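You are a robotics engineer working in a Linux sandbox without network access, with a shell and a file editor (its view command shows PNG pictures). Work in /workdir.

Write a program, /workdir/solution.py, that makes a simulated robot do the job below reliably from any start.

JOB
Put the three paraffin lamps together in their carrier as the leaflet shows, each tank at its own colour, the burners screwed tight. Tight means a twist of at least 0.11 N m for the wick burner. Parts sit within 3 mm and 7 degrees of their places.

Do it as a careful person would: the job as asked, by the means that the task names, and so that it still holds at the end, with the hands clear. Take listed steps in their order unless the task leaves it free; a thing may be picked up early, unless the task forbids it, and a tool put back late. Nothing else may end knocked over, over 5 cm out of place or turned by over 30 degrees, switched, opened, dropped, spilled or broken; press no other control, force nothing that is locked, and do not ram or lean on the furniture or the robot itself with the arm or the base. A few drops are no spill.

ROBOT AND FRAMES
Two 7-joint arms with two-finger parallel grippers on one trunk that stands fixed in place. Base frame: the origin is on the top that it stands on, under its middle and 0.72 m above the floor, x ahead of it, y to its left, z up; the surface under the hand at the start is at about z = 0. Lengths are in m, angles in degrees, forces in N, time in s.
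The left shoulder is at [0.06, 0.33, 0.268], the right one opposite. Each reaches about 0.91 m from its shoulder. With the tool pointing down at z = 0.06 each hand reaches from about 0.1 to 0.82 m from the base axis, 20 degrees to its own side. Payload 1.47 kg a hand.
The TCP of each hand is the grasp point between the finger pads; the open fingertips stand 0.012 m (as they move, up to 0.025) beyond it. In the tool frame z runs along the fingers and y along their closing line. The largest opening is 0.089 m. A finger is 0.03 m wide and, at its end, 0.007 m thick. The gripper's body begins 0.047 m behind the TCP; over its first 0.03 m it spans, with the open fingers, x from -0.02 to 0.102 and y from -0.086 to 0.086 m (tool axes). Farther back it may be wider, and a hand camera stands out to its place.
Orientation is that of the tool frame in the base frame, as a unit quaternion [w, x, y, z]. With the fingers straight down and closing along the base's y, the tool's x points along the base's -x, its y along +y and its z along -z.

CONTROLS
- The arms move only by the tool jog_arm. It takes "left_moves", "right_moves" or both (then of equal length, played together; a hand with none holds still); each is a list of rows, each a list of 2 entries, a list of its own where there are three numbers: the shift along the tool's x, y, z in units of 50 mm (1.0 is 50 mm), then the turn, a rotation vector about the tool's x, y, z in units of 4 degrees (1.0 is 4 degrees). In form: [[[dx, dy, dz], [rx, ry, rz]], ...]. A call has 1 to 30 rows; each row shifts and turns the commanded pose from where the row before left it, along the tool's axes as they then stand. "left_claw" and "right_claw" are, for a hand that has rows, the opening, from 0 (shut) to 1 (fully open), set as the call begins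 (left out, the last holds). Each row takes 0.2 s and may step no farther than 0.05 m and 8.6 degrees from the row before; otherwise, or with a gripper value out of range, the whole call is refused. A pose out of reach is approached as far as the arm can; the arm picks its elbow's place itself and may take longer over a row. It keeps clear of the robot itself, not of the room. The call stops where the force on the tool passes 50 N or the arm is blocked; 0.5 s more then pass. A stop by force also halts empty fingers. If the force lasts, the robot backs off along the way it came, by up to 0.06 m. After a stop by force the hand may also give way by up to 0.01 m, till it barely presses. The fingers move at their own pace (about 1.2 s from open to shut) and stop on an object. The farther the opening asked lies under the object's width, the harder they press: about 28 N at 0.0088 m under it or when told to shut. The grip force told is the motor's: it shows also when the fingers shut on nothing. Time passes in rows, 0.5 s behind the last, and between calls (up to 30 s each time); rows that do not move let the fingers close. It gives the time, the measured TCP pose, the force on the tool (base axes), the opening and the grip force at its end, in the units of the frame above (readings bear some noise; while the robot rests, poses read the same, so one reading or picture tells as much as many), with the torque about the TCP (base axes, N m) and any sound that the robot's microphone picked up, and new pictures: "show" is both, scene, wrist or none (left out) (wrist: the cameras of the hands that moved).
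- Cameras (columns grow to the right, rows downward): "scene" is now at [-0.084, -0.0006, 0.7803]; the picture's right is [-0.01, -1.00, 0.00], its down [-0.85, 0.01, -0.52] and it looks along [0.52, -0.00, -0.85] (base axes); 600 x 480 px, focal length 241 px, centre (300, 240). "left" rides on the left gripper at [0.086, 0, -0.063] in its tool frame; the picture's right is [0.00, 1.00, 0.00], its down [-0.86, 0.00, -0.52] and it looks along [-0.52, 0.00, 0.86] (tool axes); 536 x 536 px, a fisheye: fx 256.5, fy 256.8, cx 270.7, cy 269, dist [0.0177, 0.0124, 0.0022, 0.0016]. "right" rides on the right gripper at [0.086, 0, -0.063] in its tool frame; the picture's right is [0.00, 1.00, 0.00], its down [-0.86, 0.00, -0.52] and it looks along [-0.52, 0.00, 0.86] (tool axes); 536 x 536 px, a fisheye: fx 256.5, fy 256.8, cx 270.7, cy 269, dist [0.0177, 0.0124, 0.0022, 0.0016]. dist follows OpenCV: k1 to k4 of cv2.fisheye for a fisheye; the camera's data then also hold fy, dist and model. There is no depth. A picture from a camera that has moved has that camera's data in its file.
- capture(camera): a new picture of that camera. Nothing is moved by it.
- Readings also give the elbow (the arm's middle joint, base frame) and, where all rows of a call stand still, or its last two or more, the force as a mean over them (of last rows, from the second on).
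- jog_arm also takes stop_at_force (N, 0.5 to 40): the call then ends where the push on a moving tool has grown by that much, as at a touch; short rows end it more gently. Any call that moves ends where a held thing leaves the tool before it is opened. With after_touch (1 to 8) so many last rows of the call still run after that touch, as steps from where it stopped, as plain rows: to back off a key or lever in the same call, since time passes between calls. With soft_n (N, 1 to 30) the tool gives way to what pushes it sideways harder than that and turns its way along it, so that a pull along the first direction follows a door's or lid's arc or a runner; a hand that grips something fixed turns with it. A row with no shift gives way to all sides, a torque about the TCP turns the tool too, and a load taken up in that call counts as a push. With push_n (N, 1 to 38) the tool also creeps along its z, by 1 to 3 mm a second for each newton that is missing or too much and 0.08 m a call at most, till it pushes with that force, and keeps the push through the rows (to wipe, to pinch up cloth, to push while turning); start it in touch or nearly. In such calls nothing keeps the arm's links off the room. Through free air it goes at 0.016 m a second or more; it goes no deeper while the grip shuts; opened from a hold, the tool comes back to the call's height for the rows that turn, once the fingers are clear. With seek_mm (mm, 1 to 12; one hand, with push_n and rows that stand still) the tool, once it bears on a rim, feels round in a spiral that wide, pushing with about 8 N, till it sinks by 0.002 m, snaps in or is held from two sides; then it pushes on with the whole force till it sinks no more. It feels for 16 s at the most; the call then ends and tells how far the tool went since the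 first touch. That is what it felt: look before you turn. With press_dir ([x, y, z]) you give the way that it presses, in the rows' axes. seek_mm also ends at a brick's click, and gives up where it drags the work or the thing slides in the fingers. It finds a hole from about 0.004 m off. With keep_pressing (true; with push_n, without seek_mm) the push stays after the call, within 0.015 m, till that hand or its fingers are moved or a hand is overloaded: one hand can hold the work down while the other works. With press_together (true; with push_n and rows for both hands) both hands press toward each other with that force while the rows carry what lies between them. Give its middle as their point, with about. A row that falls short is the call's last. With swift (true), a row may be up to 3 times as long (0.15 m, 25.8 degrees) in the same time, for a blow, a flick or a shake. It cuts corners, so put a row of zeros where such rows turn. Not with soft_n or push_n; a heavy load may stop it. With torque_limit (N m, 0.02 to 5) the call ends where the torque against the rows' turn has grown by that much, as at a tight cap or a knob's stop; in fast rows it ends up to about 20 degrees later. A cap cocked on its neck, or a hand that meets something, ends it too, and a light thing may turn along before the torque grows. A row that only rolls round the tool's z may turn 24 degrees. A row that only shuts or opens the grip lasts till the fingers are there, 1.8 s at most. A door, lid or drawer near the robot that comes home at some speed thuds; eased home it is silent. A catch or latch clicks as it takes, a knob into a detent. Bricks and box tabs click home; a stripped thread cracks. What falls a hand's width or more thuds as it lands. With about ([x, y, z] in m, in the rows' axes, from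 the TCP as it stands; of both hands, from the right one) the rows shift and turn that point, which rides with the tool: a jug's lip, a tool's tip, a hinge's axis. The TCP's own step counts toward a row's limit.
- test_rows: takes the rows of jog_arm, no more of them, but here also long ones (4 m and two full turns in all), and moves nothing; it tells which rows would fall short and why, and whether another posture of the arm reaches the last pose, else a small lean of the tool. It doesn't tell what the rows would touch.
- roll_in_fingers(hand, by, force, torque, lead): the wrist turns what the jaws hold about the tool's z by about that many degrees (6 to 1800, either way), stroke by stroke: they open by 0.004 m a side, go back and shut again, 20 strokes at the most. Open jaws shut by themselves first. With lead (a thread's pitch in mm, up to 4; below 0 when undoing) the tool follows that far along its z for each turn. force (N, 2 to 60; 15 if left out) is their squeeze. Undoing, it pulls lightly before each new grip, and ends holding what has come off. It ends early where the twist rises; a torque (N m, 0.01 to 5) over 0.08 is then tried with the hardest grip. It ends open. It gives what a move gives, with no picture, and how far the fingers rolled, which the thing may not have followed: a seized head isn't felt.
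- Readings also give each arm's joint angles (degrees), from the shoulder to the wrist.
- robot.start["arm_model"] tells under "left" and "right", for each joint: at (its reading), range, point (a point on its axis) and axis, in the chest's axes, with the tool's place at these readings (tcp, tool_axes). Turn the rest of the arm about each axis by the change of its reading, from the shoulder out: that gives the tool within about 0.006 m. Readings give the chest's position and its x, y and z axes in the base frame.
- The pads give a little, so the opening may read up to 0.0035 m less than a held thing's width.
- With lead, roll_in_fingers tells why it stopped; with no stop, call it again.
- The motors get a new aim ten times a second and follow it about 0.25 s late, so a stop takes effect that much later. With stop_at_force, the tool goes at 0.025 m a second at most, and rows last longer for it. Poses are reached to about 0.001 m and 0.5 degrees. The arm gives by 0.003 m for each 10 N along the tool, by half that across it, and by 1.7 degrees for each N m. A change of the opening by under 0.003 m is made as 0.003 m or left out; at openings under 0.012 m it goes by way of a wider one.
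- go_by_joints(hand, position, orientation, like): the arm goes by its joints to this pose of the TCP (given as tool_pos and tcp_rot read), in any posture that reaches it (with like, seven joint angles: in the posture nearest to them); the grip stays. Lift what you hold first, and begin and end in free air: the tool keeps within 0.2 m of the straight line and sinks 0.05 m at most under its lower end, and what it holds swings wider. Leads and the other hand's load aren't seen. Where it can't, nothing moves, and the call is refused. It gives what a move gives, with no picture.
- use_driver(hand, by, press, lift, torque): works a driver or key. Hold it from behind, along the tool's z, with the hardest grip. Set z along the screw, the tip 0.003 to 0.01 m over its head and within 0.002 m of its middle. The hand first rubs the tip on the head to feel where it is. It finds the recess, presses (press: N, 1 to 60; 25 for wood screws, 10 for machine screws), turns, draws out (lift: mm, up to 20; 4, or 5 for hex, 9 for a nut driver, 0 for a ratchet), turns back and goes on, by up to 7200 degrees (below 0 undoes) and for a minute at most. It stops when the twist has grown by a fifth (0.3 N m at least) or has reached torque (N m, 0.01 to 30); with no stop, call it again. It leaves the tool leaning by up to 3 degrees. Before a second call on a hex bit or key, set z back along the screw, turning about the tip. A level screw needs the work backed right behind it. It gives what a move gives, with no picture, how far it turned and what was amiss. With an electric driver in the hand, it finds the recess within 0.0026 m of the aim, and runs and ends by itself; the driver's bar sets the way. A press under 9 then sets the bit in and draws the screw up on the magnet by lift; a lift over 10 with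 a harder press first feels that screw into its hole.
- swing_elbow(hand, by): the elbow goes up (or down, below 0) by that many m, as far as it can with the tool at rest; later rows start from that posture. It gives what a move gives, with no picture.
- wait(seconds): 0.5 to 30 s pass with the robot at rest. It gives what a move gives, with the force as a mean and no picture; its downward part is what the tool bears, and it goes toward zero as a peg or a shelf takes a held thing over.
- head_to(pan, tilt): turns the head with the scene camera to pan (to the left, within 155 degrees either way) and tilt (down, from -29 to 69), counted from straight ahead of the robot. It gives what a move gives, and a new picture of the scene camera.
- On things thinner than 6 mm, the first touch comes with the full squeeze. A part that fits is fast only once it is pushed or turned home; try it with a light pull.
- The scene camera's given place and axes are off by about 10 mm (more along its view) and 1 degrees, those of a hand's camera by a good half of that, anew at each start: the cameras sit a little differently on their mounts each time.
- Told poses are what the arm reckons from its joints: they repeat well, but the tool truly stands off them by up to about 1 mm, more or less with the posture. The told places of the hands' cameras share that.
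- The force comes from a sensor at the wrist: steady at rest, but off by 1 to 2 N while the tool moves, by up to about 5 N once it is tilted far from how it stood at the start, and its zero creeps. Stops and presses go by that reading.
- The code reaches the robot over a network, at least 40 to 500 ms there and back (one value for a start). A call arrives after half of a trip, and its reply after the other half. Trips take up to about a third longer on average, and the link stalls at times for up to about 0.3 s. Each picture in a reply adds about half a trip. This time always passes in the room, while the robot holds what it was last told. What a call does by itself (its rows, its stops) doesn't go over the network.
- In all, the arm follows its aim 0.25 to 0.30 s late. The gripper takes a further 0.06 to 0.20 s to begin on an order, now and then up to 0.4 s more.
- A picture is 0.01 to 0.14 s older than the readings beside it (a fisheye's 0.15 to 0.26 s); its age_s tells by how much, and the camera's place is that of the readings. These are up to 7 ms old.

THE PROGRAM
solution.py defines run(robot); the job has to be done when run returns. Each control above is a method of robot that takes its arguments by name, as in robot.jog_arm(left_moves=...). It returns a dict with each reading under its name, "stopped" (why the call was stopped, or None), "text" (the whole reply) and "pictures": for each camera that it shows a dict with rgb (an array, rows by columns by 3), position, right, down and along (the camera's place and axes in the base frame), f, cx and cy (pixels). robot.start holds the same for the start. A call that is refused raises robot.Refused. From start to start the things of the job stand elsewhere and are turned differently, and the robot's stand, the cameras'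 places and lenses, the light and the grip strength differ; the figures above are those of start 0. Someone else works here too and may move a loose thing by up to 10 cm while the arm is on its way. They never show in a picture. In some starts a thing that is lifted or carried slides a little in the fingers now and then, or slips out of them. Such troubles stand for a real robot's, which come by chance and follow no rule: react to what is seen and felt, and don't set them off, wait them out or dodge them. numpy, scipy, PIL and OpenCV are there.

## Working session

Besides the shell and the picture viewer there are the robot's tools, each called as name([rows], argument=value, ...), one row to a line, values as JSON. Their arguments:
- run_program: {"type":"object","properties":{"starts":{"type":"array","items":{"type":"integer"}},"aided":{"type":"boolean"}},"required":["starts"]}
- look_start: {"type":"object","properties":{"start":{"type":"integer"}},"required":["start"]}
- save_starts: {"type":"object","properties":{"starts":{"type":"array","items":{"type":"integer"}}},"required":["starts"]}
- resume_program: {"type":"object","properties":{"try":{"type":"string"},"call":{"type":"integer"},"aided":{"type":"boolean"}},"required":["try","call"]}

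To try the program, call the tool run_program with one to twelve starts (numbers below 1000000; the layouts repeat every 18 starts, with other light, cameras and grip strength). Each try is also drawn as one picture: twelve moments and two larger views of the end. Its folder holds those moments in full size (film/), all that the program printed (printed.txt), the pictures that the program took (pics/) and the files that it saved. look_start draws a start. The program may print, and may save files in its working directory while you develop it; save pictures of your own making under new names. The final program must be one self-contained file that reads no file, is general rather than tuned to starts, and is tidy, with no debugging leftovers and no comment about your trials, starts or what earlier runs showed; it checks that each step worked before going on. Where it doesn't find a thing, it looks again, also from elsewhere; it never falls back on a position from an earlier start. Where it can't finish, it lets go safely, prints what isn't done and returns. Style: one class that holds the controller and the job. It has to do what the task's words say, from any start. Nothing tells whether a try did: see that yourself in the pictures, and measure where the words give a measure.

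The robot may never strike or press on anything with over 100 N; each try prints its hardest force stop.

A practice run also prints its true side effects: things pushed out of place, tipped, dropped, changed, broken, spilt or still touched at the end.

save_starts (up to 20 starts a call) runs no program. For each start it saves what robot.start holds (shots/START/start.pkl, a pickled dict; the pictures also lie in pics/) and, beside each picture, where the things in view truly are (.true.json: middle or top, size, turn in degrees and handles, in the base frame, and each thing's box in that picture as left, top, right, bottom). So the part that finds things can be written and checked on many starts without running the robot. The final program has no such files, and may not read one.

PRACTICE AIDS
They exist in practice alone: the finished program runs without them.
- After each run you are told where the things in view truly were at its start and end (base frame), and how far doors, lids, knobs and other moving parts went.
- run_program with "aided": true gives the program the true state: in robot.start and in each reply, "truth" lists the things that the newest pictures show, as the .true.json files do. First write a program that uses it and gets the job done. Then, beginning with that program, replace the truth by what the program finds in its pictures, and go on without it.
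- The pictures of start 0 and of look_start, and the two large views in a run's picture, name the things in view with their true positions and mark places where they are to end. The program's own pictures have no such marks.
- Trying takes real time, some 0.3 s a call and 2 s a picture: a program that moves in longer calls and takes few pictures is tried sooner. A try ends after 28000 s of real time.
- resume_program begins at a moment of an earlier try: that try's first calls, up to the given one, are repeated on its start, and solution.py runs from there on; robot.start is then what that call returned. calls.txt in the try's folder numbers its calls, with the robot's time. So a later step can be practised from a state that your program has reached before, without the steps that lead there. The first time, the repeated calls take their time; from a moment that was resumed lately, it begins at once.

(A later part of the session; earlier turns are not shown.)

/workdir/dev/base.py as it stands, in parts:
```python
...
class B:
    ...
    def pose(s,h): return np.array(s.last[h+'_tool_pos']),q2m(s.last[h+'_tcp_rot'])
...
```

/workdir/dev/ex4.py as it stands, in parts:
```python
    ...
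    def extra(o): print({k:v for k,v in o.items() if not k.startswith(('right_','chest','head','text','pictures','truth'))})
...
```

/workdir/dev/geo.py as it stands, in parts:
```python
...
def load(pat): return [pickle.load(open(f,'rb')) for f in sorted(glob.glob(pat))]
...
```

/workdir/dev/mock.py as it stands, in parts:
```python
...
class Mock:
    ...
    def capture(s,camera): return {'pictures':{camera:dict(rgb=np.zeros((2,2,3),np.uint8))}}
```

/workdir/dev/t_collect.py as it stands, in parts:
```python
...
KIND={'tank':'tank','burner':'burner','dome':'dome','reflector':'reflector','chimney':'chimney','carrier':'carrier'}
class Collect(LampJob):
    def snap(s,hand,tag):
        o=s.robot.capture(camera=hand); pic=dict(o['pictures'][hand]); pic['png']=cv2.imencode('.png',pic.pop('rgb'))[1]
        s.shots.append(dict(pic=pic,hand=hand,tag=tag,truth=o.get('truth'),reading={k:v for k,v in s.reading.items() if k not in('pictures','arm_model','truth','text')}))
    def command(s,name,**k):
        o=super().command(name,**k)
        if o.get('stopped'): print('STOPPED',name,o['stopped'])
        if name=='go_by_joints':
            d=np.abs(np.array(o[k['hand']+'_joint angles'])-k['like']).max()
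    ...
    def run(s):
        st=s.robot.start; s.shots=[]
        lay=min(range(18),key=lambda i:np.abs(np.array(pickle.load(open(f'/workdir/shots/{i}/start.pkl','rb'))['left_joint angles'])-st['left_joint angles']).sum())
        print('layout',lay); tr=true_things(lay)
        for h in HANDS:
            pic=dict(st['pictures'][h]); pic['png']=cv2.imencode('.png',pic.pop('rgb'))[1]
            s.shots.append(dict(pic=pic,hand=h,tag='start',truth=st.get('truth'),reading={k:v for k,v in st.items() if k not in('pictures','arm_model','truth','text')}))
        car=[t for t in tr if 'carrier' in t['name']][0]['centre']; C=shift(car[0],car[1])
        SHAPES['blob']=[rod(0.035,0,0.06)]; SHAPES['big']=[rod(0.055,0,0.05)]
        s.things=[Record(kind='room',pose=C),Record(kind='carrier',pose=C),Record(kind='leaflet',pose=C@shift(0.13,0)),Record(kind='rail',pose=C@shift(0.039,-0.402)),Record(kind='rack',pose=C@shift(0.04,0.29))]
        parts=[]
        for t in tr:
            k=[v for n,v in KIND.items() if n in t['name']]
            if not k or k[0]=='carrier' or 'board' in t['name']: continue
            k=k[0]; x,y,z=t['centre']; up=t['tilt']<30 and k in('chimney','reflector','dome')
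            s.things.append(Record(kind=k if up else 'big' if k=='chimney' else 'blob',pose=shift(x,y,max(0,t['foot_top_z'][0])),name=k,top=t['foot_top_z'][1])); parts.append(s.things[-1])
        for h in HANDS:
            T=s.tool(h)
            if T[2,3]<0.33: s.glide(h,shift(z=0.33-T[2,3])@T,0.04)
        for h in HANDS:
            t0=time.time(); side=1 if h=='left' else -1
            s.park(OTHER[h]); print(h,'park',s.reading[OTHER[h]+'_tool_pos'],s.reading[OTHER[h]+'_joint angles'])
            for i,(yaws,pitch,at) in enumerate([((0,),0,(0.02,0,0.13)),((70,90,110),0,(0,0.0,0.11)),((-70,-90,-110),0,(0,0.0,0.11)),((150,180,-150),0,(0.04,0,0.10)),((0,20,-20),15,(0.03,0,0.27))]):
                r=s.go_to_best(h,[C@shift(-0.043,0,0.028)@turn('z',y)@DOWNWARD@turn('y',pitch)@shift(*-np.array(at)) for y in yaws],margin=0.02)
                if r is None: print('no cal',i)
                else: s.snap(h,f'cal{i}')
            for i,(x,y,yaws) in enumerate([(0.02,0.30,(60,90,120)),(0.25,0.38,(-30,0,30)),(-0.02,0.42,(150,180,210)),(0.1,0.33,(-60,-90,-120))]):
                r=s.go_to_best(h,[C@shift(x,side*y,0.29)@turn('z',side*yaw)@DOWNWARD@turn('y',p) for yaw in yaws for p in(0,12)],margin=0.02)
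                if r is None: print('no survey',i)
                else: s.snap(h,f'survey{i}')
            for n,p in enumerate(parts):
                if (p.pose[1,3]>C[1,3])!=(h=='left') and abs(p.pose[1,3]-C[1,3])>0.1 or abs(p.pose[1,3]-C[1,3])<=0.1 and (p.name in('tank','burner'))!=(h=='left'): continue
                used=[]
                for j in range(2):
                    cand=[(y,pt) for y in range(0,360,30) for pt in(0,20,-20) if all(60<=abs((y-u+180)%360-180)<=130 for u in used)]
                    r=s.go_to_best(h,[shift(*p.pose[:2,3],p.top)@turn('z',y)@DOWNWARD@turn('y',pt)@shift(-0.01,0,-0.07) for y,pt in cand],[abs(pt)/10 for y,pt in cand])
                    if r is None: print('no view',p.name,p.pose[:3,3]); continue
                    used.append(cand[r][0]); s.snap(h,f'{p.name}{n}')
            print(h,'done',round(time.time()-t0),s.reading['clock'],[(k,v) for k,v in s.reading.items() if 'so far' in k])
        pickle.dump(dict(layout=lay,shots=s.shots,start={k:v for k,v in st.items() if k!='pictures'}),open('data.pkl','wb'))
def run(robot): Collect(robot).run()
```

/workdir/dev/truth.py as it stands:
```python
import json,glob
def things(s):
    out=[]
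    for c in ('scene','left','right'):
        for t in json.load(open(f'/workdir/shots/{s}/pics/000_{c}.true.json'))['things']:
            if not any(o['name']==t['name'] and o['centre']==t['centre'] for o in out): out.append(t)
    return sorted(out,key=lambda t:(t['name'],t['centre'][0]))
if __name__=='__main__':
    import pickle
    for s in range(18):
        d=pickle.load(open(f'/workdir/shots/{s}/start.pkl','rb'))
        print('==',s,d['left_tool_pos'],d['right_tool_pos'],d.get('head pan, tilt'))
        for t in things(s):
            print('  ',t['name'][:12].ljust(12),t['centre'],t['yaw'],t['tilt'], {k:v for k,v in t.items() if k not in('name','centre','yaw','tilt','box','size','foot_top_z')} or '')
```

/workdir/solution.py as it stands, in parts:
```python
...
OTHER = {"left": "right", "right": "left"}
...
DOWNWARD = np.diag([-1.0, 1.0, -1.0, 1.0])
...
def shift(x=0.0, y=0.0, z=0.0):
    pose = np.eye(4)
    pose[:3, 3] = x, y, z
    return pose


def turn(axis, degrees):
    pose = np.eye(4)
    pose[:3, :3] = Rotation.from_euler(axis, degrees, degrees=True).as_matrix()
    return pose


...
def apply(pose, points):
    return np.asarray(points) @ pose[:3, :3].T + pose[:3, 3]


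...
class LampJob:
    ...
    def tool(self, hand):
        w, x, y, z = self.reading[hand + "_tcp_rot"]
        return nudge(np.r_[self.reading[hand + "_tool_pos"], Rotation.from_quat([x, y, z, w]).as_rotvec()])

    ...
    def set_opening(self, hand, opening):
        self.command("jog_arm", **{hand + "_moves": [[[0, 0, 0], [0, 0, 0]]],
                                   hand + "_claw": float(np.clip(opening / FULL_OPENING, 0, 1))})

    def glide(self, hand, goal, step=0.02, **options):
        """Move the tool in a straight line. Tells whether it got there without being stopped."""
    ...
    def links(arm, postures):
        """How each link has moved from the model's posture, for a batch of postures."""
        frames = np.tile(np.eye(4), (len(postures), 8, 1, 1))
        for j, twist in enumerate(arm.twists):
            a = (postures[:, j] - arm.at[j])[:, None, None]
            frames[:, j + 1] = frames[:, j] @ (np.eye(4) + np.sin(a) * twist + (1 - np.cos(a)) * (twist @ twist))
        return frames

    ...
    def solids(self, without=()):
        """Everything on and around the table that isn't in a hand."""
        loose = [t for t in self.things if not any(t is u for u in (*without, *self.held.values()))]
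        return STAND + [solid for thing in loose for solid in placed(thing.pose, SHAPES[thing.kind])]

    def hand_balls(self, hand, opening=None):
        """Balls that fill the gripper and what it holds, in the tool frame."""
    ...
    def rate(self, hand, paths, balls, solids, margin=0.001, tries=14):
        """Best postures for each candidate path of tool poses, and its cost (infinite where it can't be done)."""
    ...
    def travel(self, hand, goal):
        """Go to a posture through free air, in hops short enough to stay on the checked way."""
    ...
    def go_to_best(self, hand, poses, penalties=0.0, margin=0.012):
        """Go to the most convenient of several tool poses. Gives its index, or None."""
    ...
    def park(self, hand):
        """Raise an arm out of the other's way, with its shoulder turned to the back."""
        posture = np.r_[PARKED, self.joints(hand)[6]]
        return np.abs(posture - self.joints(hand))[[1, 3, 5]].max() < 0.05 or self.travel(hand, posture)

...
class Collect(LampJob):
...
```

View /workdir/runs/009_start21/film.png

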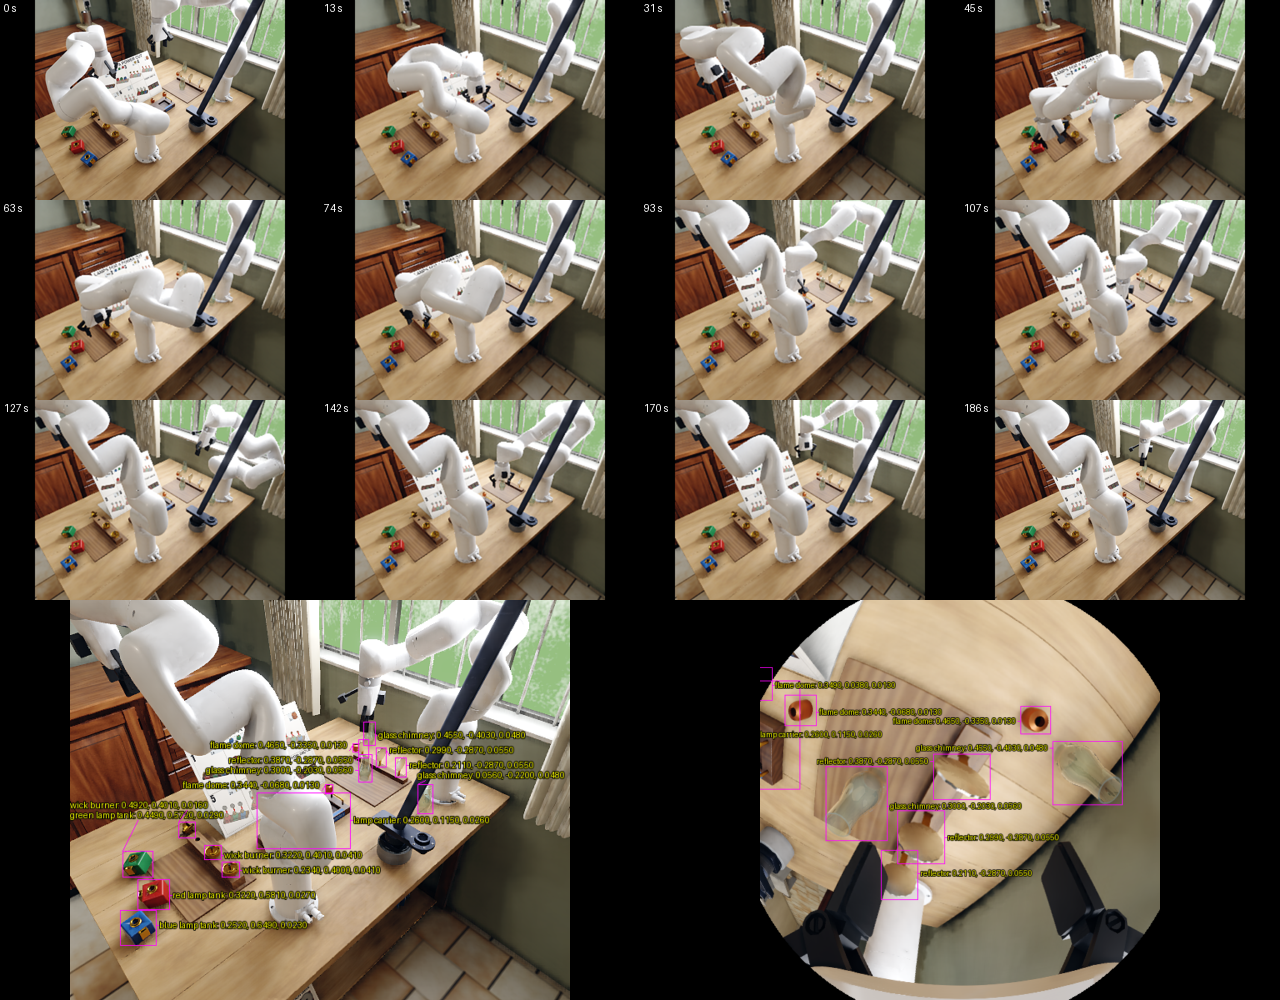

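```bash
cd /workdir/runs/009_start21; sed -n 88,108p calls.txt | tr '\n' ';'; python -c "
import pickle
d=pickle.load(open('data.pkl','rb'))
for s in d['shots'][25:]: print(s['tag'],s['reading']['clock'],s['reading']['right_joint angles'],s['reading']['right_tool_pos'])
"; ls film; cat pics/124_right.json | head -c 600
```

```text
88 141.8 s capture;89 143.5 s go_by_joints;90 145.2 s go_by_joints;91 145.5 s capture;92 147.1 s go_by_joints;93 149.2 s go_by_joints;94 151.2 s go_by_joints;95 153.1 s go_by_joints;96 155.1 s go_by_joints;97 157.8 s go_by_joints;98 159.6 s go_by_joints;99 161.3 s go_by_joints;100 161.6 s capture;101 163.9 s go_by_joints;102 164.1 s capture;103 166.0 s go_by_joints;104 167.4 s go_by_joints;105 167.7 s capture;106 170.0 s go_by_joints;107 170.3 s capture;108 172.1 s go_by_joints;cal2 104.3 [77.2, 7.0, -6.9, 124.3, 0.9, 49.0, 0.0] [0.2181, 0.1143, 0.1381]
cal3 106.6 [79.7, 2.8, -5.8, 131.5, 0.3, 45.6, 43.9] [0.1827, 0.0949, 0.1278]
cal4 112.8 [59.9, 3.9, -8.3, 103.7, 15.2, 77.7, -112.5] [0.3096, 0.0811, 0.2813]
survey0 118.3 [-18.3, -55.6, 33.4, 141.0, 26.9, 89.7, -118.0] [0.2802, -0.1851, 0.29]
survey1 122.1 [-20.4, 4.2, 26.1, 101.1, 5.1, 85.2, -145.0] [0.5105, -0.2653, 0.2892]
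survey2 126.9 [-29.0, -81.7, 16.7, 156.4, 21.5, 93.0, -21.5] [0.2397, -0.3051, 0.2899]
survey3 131.6 [-8.3, -34.3, 23.0, 135.1, 12.9, 77.2, 68.1] [0.3599, -0.2147, 0.2894]
dome1 134.6 [-22.5, -42.6, 20.8, 174.9, 1.6, 61.7, 140.3] [0.2079, -0.3879, 0.0872]
dome2 139.0 [22.4, -26.9, 23.5, 163.4, 15.4, 42.7, 122.0] [0.2653, -0.1352, 0.1025]
dome2 141.6 [23.9, -29.5, 22.8, 165.2, 16.1, 43.5, 62.1] [0.2563, -0.14, 0.1028]
dome3 145.2 [10.9, -19.8, 10.5, 159.4, 5.6, 40.3, 46.5] [0.3475, -0.2211, 0.1026]
chimney5 161.3 [21.7, -35.8, 6.9, 157.6, 4.9, 58.0, 144.8] [0.305, -0.1946, 0.1737]
chimney5 163.9 [24.1, -38.1, 5.7, 159.1, 4.3, 58.9, 86.5] [0.2943, -0.1943, 0.1741]
chimney6 167.4 [9.7, 9.5, -2.8, 116.0, 0.4, 54.7, 96.7] [0.5553, -0.2697, 0.1656]
chimney6 170.0 [5.6, 7.6, 1.0, 118.4, -0.2, 53.9, 36.7] [0.5461, -0.2744, 0.1658]
reflector9 173.7 [-26.0, -50.2, 22.6, 161.9, 22.4, 86.6, 10.8] [0.2238, -0.2945, 0.1701]
reflector9 176.0 [-21.8, -53.5, 38.9, 159.0, 20.1, 86.5, -35.5] [0.2236, -0.2797, 0.1701]
reflector10 177.9 [-37.0, -62.7, 41.4, 162.0, 37.2, 76.9, -54.9] [0.2903, -0.2917, 0.1715]
reflector10 180.5 [-37.5, -64.6, 43.7, 161.6, 39.4, 78.4, 5.3] [0.2899, -0.2822, 0.1708]
reflector11 182.7 [-33.7, -32.7, 40.1, 149.9, 24.0, 58.7, 18.7] [0.3778, -0.2821, 0.171]
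reflector11 185.3 [-30.8, -31.2, 36.0, 150.5, 21.2, 57.4, -40.9] [0.3784, -0.2924, 0.1705]
00_0s.png
01_13s.png
02_31s.png
03_45s.png
04_63s.png
05_74s.png
06_93s.png
07_107s.png
08_127s.png
09_142s.png
10_170s.png
11_186s.png
{"position": [0.2624, -0.2692, 0.2364], "right": [-0.8668, 0.4987, -0.0006], "down": [0.4264, 0.7417, 0.5179], "along": [0.2587, 0.4485, -0.8555], "f": 256.5, "cx": 270.7, "cy": 269.0, "fy": 256.8, "dist": [0.0177, 0.0124, 0.0022, 0.0016], "model": "fisheye", "age_s": 0.236}
```

```bash
cd /tmp/w; cat > dbg2.py <<'E'
import sys; sys.path[:0]=['/workdir','/workdir/dev']
import solution,mock,time,pickle
from solution import *
np.set_printoptions(precision=3,suppress=True,linewidth=200)
d=pickle.load(open('/workdir/runs/009_start21/data.pkl','rb'))
m=mock.Mock(12); j=solution.Collect(m); m.job=j
C=shift(0.26,0.115); j.things=[Record(kind='room',pose=C),Record(kind='carrier',pose=C),Record(kind='leaflet',pose=C@shift(0.13,0)),Record(kind='chimney',pose=shift(0.065,-0.222))]
j.reading=[s for s in d['shots'] if s['tag']=='dome3'][0]['reading']
cand=[(y,pt) for y in range(0,360,30) for pt in(0,20,-20)]
poses=[shift(0.065,-0.222,0.096)@turn('z',y)@DOWNWARD@turn('y',pt)@shift(-0.01,0,-0.07) for y,pt in cand]
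q,c=j.rate('right',[[p] for p in poses],j.hand_balls('right'),j.solids(),0.012); c=c+[abs(pt)/10 for y,pt in cand]
arm=j.arms['right']
for i in np.argsort(c)[:5]:
    F=j.links(arm,q[i]); B=np.einsum('mab,mb->ma',F[0][arm.link,:3],arm.balls); k=(B[:,1]-arm.radii).argmin()
    print(cand[i],c[i].round(1),np.degrees(q[i,0]).round(0),'outmost',B[k],arm.radii[k],arm.link[k],'xmin',B[B[:,0].argmin()])
for s in d['shots'][26:]:
    F=j.links(arm,np.radians([s['reading']['right_joint angles']])); B=np.einsum('mab,mb->ma',F[0][arm.link,:3],arm.balls); k=(B[:,1]-arm.radii).argmin(); print(s['tag'],B[k],(B[k,1]-arm.radii[k]-0.115).round(3),end=';')
E
python dbg2.py
```

```text
(150, 20) 9.5 [140. -62. -18. 169. -22.  92. 167.] outmost [ 0.104 -0.485  0.338] 0.056999999999999995 2 xmin [-0.037 -0.163  0.39 ]
(0, 0) inf [0. 0. 0. 0. 0. 0. 0.] outmost [ 0.112 -0.415  0.561] 0.056999999999999995 3 xmin [-0.041 -0.33   0.904]
(0, -20) inf [0. 0. 0. 0. 0. 0. 0.] outmost [ 0.112 -0.415  0.561] 0.056999999999999995 3 xmin [-0.041 -0.33   0.904]
(0, 20) inf [  33.  -72.    7.  174.   18.   94. -147.] outmost [-0.113 -0.537  0.42 ] 0.056999999999999995 3 xmin [-0.162 -0.469  0.41 ]
(30, 20) inf [  42.  -60.   15.  169.   19.   90. -166.] outmost [-0.056 -0.525  0.479] 0.056999999999999995 3 xmin [-0.119 -0.471  0.46 ]
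cal3 [ 0.06  -0.33   0.268] -0.5;cal4 [ 0.06  -0.33   0.268] -0.5;survey0 [ 0.06  -0.33   0.268] -0.5;survey1 [ 0.141 -0.417  0.554] -0.589;survey2 [ 0.06  -0.33   0.268] -0.5;survey3 [-0.045 -0.373  0.556] -0.545;dome1 [ 0.2   -0.393  0.353] -0.553;dome2 [ 0.027 -0.405  0.567] -0.577;dome2 [ 0.016 -0.413  0.563] -0.585;dome3 [ 0.038 -0.41   0.567] -0.582;chimney5 [-0.024 -0.447  0.542] -0.619;chimney5 [-0.029 -0.457  0.536] -0.629;chimney6 [ 0.169 -0.4    0.549] -0.572;chimney6 [ 0.16  -0.405  0.551] -0.577;reflector9 [ 0.206 -0.374  0.424] -0.534;reflector9 [ 0.06  -0.33   0.268] -0.5;reflector10 [ 0.06  -0.33   0.268] -0.5;reflector10 [ 0.06  -0.33   0.268] -0.5;reflector11 [ 0.06  -0.33   0.268] -0.5;reflector11 [ 0.291 -0.342  0.417] -0.502;
```

View /workdir/runs/009_start21/film/08_127s.png

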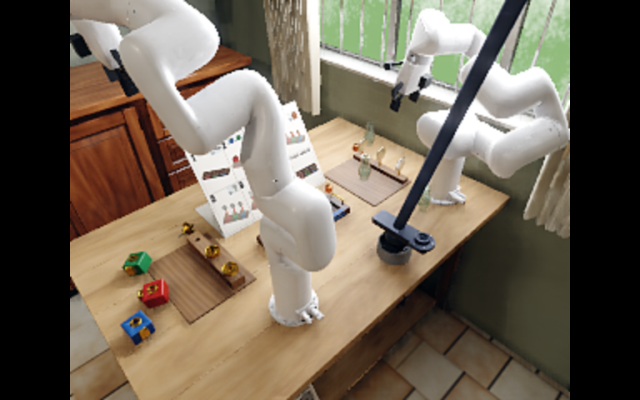

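```bash
cd /workdir; cat > dev/t_log.py <<'E'
    # dev
import pickle, time, sys
sys.path.insert(0,'/workdir/dev')
from truth import things as true_things
np.set_printoptions(precision=4,suppress=True,linewidth=200)
def layout_of(st):
    def score(i):
        tr=true_things(i); return sum(min(np.abs(np.array(t['centre'])-u['centre']).sum() for u in tr) for t in st['truth'])
    return min(range(18),key=score)
class Logged(LampJob):
    def __init__(s,robot):
        s.log=open('log.txt','w'); s.t0=time.time(); s.spent={}; s.ncall=0
        super().__init__(robot)
    def note(s,*a): print(*a,file=s.log); s.log.flush()
    def command(s,name,**k):
        t=time.time(); c=s.reading['clock']; h=k.get('hand') or k.get('camera') or ('left' if 'left_moves' in k else 'right')
        try: o=super().command(name,**k)
        except s.robot.Refused as e:
            s.note('REFUSED',name,h,'from',s.reading[h+'_joint angles'],'to',np.round(k.get('like',[]),1).tolist(),np.round(k.get('position',[]),3),str(e)[:300],'real %.1f'%(time.time()-t)); s.spent.setdefault('refused',[]).append(time.time()-t); raise
        s.ncall+=1; s.spent.setdefault(name,[]).append(time.time()-t)
        r=s.reading; extra={a:b for a,b in k.items() if a not in('hand','position','orientation','like','camera') and not a.endswith('_moves')}
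        s.note(s.ncall,'%.1f'%r['clock'],name,h,*( [] if name=='capture' else [r[h+'_tool_pos'],np.round(r[h+'_joint angles']).astype(int).tolist(),'w',r[h+'_gripper_width'],'F',r[h+'_contact_force'],extra or '','like '+str(np.round(k['like']).astype(int).tolist()) if 'like' in k else '']),'real %.1f'%(time.time()-t),o.get('stopped') or '')
        if o.get('stopped') and 'as much as was asked' not in o['stopped'] and name!='roll_in_fingers': print('STOPPED',s.ncall,name,o['stopped'])
        return o
    def summary(s):
        print('real',round(time.time()-s.t0),'sim',s.reading['clock'],{k:(len(v),round(sum(v))) for k,v in s.spent.items()},[(k,v) for k,v in s.reading.items() if 'so far' in k])
E
cat > dev/t_probe.py <<'E'
class Probe(Logged):
    def run(s):
        C=shift(0.26,0.115)
        s.things=[Record(kind='room',pose=C),Record(kind='carrier',pose=C),Record(kind='leaflet',pose=C@shift(0.13,0)),Record(kind='chimney',pose=shift(0.056,-0.22))]+[Record(kind='chimney',pose=shift(x,y)) for x,y in((.3,-.203),(.455,-.403),(.211,-.287),(.299,-.287),(.387,-.287))]
        s.park('left'); h='right'; s.set_opening(h,0)
        for x,z in((0.45,0.45),(0.45,0.30),(0.52,0.235)):
          for dx in ((0,0.04) if z>0.25 else (0,)):
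            if dx==0:
                r=s.go_to_best(h,[shift(x,-0.42,z)@turn('z',-90)@DOWNWARD@turn('y',p) for p in(-58,)])
                if r is None: print('no pose',x,z); break
            T=s.tool(h); s.glide(h,shift(dx,-0.03)@T); s.glide(h,shift(dx,-0.2)@T,0.008,stop_at_force=4); P=s.tool(h); print('probe',x,z,apply(P,[0,0,0.025]),apply(P,[0.016,0,0.025]),apply(P,[-0.016,0,0.025]),s.reading['stopped']); s.glide(h,T)
        s.set_opening(h,0.089)
        s.go_to_best(h,[shift(0.3475,-0.2211,0.2)@turn('z',150)@DOWNWARD])
        s.travel(h,np.radians([140,-62,-18,169,-22,92,167]))
        s.summary()
def run(robot): Probe(robot).run()
E
cat src/[a-z]_*.py dev/t_log.py dev/t_probe.py > solution.py
```

```text
(no output)
```

run_program(starts=[21])

```text
start 21: the program ran to its end; ended at 72 s after 30 calls; force stops 0; side effects: none; picture: runs/010_start21/film.png
truly, at the start (base frame, m): lamp carrier middle [0.26, 0.115, 0.026], turned -90.0 degrees; red lamp tank middle [0.322, 0.581, 0.027], turned -26.0 degrees; flame dome middle [0.349, 0.038, 0.013], turned 172.0 degrees; glass chimney middle [0.056, -0.22, 0.048], turned 139.0 degrees; reflector middle [0.211, -0.287, 0.055], turned -90.0 degrees; green lamp tank middle [0.449, 0.572, 0.029], turned 43.0 degrees; flame dome middle [0.465, -0.335, 0.013], turned 154.0 degrees; glass chimney middle [0.3, -0.203, 0.056], turned -90.0 degrees; reflector middle [0.299, -0.287, 0.055], turned -90.0 degrees; blue lamp tank middle [0.206, 0.567, 0.029], turned 103.0 degrees; flame dome middle [0.344, -0.068, 0.013], turned 166.0 degrees; glass chimney middle [0.455, -0.403, 0.048], turned 34.0 degrees; reflector middle [0.387, -0.287, 0.055], turned -90.0 degrees; wick burner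 middle [0.234, 0.4, 0.041], turned -89.0 degrees; wick burner middle [0.322, 0.401, 0.041], turned -89.0 degrees; wick burner middle [0.492, 0.401, 0.016], turned 54.0 degrees
truly, at the end (base frame, m): lamp carrier middle [0.26, 0.115, 0.026], turned -90.0 degrees; red lamp tank middle [0.322, 0.581, 0.027], turned -26.0 degrees; flame dome middle [0.349, 0.038, 0.013], turned 172.0 degrees; glass chimney middle [0.056, -0.22, 0.048], turned 139.0 degrees; reflector middle [0.211, -0.287, 0.055], turned -90.0 degrees; green lamp tank middle [0.449, 0.572, 0.029], turned 43.0 degrees; flame dome middle [0.465, -0.335, 0.013], turned 154.0 degrees; glass chimney middle [0.3, -0.203, 0.056], turned -90.0 degrees; reflector middle [0.299, -0.287, 0.055], turned -90.0 degrees; blue lamp tank middle [0.206, 0.567, 0.029], turned 103.0 degrees; flame dome middle [0.344, -0.068, 0.013], turned 166.0 degrees; glass chimney middle [0.455, -0.403, 0.048], turned 34.0 degrees; reflector middle [0.387, -0.287, 0.055], turned -90.0 degrees; wick burner middle [0.234, 0.4, 0.041], turned -89.0 degrees; wick burner middle [0.322, 0.401, 0.041], turned -89.0 degrees; wick burner middle [0.492, 0.401, 0.016], turned 54.0 degrees
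probe 0.45 0.45 [ 0.4516 -0.5611  0.4372] [ 0.4515 -0.5526  0.4237] [ 0.4516 -0.5696  0.4508] stopped in row 13 (right hand): the force on the tool changed by as much as was asked; the commanded pose now lies on the row's line, as far along as the tool got
probe 0.45 0.45 [ 0.4898 -0.6047  0.4368] [ 0.4898 -0.5961  0.4232] [ 0.4898 -0.6132  0.4503] stopped in row 19 (right hand): the force on the tool changed by as much as was asked; the commanded pose now lies on the row's line, as far along as the tool got
probe 0.45 0.3 [ 0.4515 -0.5618  0.2874] [ 0.4514 -0.5533  0.2739] [ 0.4516 -0.5703  0.301 ] stopped in row 13 (right hand): the force on the tool changed by as much as was asked; the commanded pose now lies on the row's line, as far along as the tool got
probe 0.45 0.3 [ 0.489  -0.6048  0.285 ] [ 0.489  -0.5964  0.2713] [ 0.489  -0.6132  0.2986] stopped in row 19 (right hand): the force on the tool changed by as much as was asked; the commanded pose now lies on the row's line, as far along as the tool got
probe 0.52 0.235 [ 0.5203 -0.4805  0.2222] [ 0.5203 -0.4721  0.2086] [ 0.5202 -0.489   0.2358] stopped in row 3 (right hand): the force on the tool changed by as much as was asked; the commanded pose now lies on the row's line, as far along as the tool got
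real 251 sim 71.4 {'go_by_joints': (13, 84), 'jog_arm': (17, 165)} []
```

```bash
cd /workdir/runs; cat 010_start21/log.txt | cut -c1-420
```

```text
1 1.7 go_by_joints left [0.4693, 0.3966, 0.3355] [83, -29, -76, 100, -19, 97, -140] w 0.0888 F [-0.2, -0.1, -0.4]  like [84, -28, -77, 99, -19, 98, -140] real 5.4 
2 3.5 go_by_joints left [0.4793, 0.4371, 0.505] [87, -10, -94, 68, -3, 110, -138] w 0.0888 F [0.2, 0.0, -0.3]  like [90, -8, -100, 68, 0, 110, -140] real 6.2 
3 5.7 jog_arm right [0.3866, -0.0655, 0.3471] [37, -11, 2, 109, 0, 82, -141] w 0.0 F [0.1, 0.0, 0.0] {'right_claw': 0.0}  real 7.9 
4 8.1 go_by_joints right [0.4498, -0.4204, 0.4504] [24, -13, -5, 110, -56, 103, -73] w 0.0 F [-0.3, 0.3, 0.5]  like [27, -13, -7, 110, -56, 103, -73] real 9.4 
5 9.3 jog_arm right [0.4502, -0.4504, 0.45] [22, -15, -7, 112, -57, 100, -75] w 0.0 F [-0.4, 0.3, 0.2]   real 4.4 
6 14.1 jog_arm right [0.4515, -0.5399, 0.4505] [21, -18, -17, 115, -63, 90, -81] w 0.0 F [2.1, -0.8, 0.3] {'stop_at_force': 4}  real 18.3 stopped in row 13 (right hand): the force on the tool changed by as much as was asked; the commanded pose now lies on the row's line, as far along as the tool got
7 16.1 jog_arm right [0.4485, -0.4196, 0.4507] [26, -13, -6, 110, -56, 103, -73] w 0.0 F [-0.6, 0.3, 0.6]   real 8.4 
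8 17.5 jog_arm right [0.4885, -0.4502, 0.4504] [23, -7, -9, 105, -57, 98, -76] w 0.0 F [-0.3, 0.2, 0.4]   real 5.1 
9 24.1 jog_arm right [0.4898, -0.5835, 0.4501] [14, -9, -20, 108, -62, 81, -85] w 0.0 F [-0.9, 1.1, 0.6] {'stop_at_force': 4}  real 24.1 stopped in row 19 (right hand): the force on the tool changed by as much as was asked; the commanded pose now lies on the row's line, as far along as the tool got
10 26.7 jog_arm right [0.4487, -0.4198, 0.4507] [22, -13, -3, 110, -56, 103, -73] w 0.0 F [-0.3, 0.3, 0.3]   real 7.4 
11 28.1 go_by_joints right [0.45, -0.42, 0.2993] [21, -9, -4, 129, -55, 88, -56] w 0.0 F [-0.4, 0.4, 0.3]  like [22, -9, -5, 129, -55, 88, -56] real 4.8 
12 29.2 jog_arm right [0.4499, -0.4503, 0.2999] [19, -11, -7, 130, -57, 85, -58] w 0.0 F [-0.4, 0.4, 0.3]   real 5.2 
13 34.1 jog_arm right [0.4514, -0.5406, 0.3007] [12, -13, -14, 133, -65, 74, -64] w 0.0 F [2.6, -0.9, 0.0] {'stop_at_force': 4}  real 20.3 stopped in row 13 (right hand): the force on the tool changed by as much as was asked; the commanded pose now lies on the row's line, as far along as the tool got
14 36.3 jog_arm right [0.449, -0.4183, 0.2982] [20, -9, -3, 129, -55, 88, -56] w 0.0 F [-0.3, 0.2, 0.1]   real 9.6 
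15 37.7 jog_arm right [0.4898, -0.4493, 0.2984] [17, -3, -6, 122, -57, 84, -59] w 0.0 F [-0.5, 0.3, 0.3]   real 5.8 
16 44.3 jog_arm right [0.4892, -0.5835, 0.2981] [7, -4, -16, 125, -66, 68, -66] w 0.0 F [-0.8, 1.2, 0.5] {'stop_at_force': 4}  real 25.3 stopped in row 19 (right hand): the force on the tool changed by as much as was asked; the commanded pose now lies on the row's line, as far along as the tool got
17 46.9 jog_arm right [0.4477, -0.4184, 0.2983] [18, -9, -1, 129, -55, 88, -56] w 0.0 F [-0.3, 0.2, 0.3]   real 8.8 
18 48.3 go_by_joints right [0.5204, -0.42, 0.235] [16, 8, -3, 119, -57, 80, -52] w 0.0 F [-0.2, 0.1, 0.1]  like [17, 8, -3, 119, -56, 80, -52] real 3.5 
19 49.5 jog_arm right [0.5199, -0.45, 0.2346] [14, 7, -5, 121, -59, 77, -53] w 0.0 F [-0.6, 0.3, 0.2]   real 3.0 
20 51.1 jog_arm right [0.5203, -0.4593, 0.2354] [13, 6, -5, 121, -59, 76, -54] w 0.0 F [-0.6, 0.9, 0.6] {'stop_at_force': 4}  real 4.2 stopped in row 3 (right hand): the force on the tool changed by as much as was asked; the commanded pose now lies on the row's line, as far along as the tool got
21 52.3 jog_arm right [0.5197, -0.42, 0.2347] [16, 8, -3, 120, -57, 80, -52] w 0.0 F [-0.3, 0.1, 0.5]   real 2.9 
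22 54.5 jog_arm right [0.5198, -0.4196, 0.2348] [16, 8, -3, 120, -57, 80, -52] w 0.0888 F [-0.4, 0.2, 0.3] {'right_claw': 1.0}  real 4.6 
23 57.5 go_by_joints right [0.3472, -0.2211, 0.1998] [18, -31, 2, 150, 1, 61, 50] w 0.0888 F [0.1, -0.2, 0.2]  like [20, -31, 0, 150, 0, 61, 51] real 6.0 
24 60.8 go_by_joints right [0.4773, -0.2407, 0.3394] [16, -10, -9, 109, 10, 82, 38] w 0.0888 F [0.2, 0.0, -0.2]  like [20, -10, -13, 109, 9, 81, 38] real 9.4 
25 62.6 go_by_joints right [0.5617, -0.2838, 0.4457] [20, 12, -25, 68, 17, 102, 27] w 0.0888 F [0.1, 0.3, -0.3]  like [21, 12, -28, 68, 18, 102, 26] real 7.0 
26 64.4 go_by_joints right [0.5749, -0.249, 0.4952] [22, 32, -38, 28, 23, 123, 15] w 0.0888 F [-0.5, -0.1, 0.4]  like [23, 33, -42, 27, 26, 123, 15] real 7.9 
27 66.1 go_by_joints right [0.4544, -0.1279, 0.4869] [53, 10, -37, 63, 14, 116, 53] w 0.0888 F [0.1, -0.1, 0.0]  like [52, 9, -36, 63, 14, 115, 53] real 5.3 
28 67.8 go_by_joints right [0.2757, -0.0669, 0.4109] [80, -14, -28, 98, 2, 107, 91] w 0.0888 F [0.3, -0.1, 0.3]  like [81, -14, -30, 98, 2, 108, 91] real 5.8 
29 69.7 go_by_joints right [0.1082, -0.1096, 0.2997] [104, -37, -19, 134, -8, 99, 126] w 0.0888 F [-0.1, -0.2, 0.4]  like [111, -38, -24, 134, -10, 100, 129] real 7.0 
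30 71.4 go_by_joints right [0.0367, -0.2026, 0.1607] [136, -61, -14, 169, -20, 91, 164] w 0.0888 F [-0.6, 0.4, 0.3]  like [140, -62, -18, 169, -22, 92, 167] real 6.5 
```

```bash
cd /workdir; head -12 runs/009_start21/calls.txt | tr '\n' ';'; python - <<'E'
s=open('dev/t_collect.py').read()
s=s[s.index("KIND="):]
s=s.replace("class Collect(LampJob)","class Collect(Logged)")
i=s.index("    def command(");j=s.index("    def run(")
s=s[:i]+s[j:]
s=s.replace("s.robot.capture(camera=hand)","s.command('capture',camera=hand)")
i=s.index("        lay=min(");j=s.index("        print('layout'")
s=s[:i]+"        lay=layout_of(st)\n"+s[j:]
s=s.replace("        pickle.dump(dict(layout","        s.summary()\n        pickle.dump(dict(layout")
s=s.replace("            print(h,'done',round(time.time()-t0),s.reading['clock'],[(k,v) for k,v in s.reading.items() if 'so far' in k])\n","")
s=s.replace("; print(h,'park',s.reading[OTHER[h]+'_tool_pos'],s.reading[OTHER[h]+'_joint angles'])","")
s=s.replace("print('no view',p.name,p.pose[:3,3])","s.note('no view',p.name,p.pose[:3,3])")
s=s.replace("                used=[]\n","                if p.name=='reflector' and abs(p.pose[0,3]-C[0,3]-0.039)>0.04: continue\n                used=[]\n")
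s=s.replace("s.snap(h,f'{p.name}{n}')\n","s.snap(h,f'{p.name}{n}')\n                    for t in s.shots[-1]['truth']:\n                        if any(k in t['name'] for k in('tank','wick','dome','glass')) and min(np.hypot(*(q.pose[:2,3]-t['centre'][:2])) for q in parts)>0.008:\n                            print('moved',t['name'],t['centre'],t['yaw'],t['tilt'],'at call',s.ncall,s.shots[-1]['tag']); parts2=Record(kind='blob' if 'glass' not in t['name'] else 'chimney',pose=shift(*t['centre'][:2]),name='x',top=0); s.things.append(parts2); extra.append(parts2)\n")
s=s.replace("for q in parts)>0.008","for q in parts+extra)>0.008").replace("        parts=[]\n","        parts=[]; extra=[]\n")
open('dev/t_collect.py','w').write(s)
E
cat src/[a-z]_*.py dev/t_log.py dev/t_collect.py > solution.py; cd /tmp/w; python -c "
import sys; sys.path[:0]=['/workdir','/workdir/dev']
import solution,mock,time,truth
m=mock.Mock(5); m.start['truth']=truth.things(5); m.capture=lambda camera:{'truth':truth.things(5),'pictures':{camera:dict(rgb=solution.np.zeros((2,2,3),'uint8'))}}; j=solution.Collect(m); m.job=j; j.run()"
```

```text
1 1.4 s jog_arm;2 3.3 s go_by_joints;3 5.3 s go_by_joints;4 7.0 s go_by_joints;5 7.3 s capture;6 9.8 s go_by_joints;7 10.1 s capture;8 13.0 s go_by_joints;9 15.7 s go_by_joints;10 16.0 s capture;11 17.8 s go_by_joints;12 18.1 s capture;layout 5
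real 3 sim 0.0 {'jog_arm': (2, 0), 'go_by_joints': (66, 0), 'capture': (44, 0)} []
```

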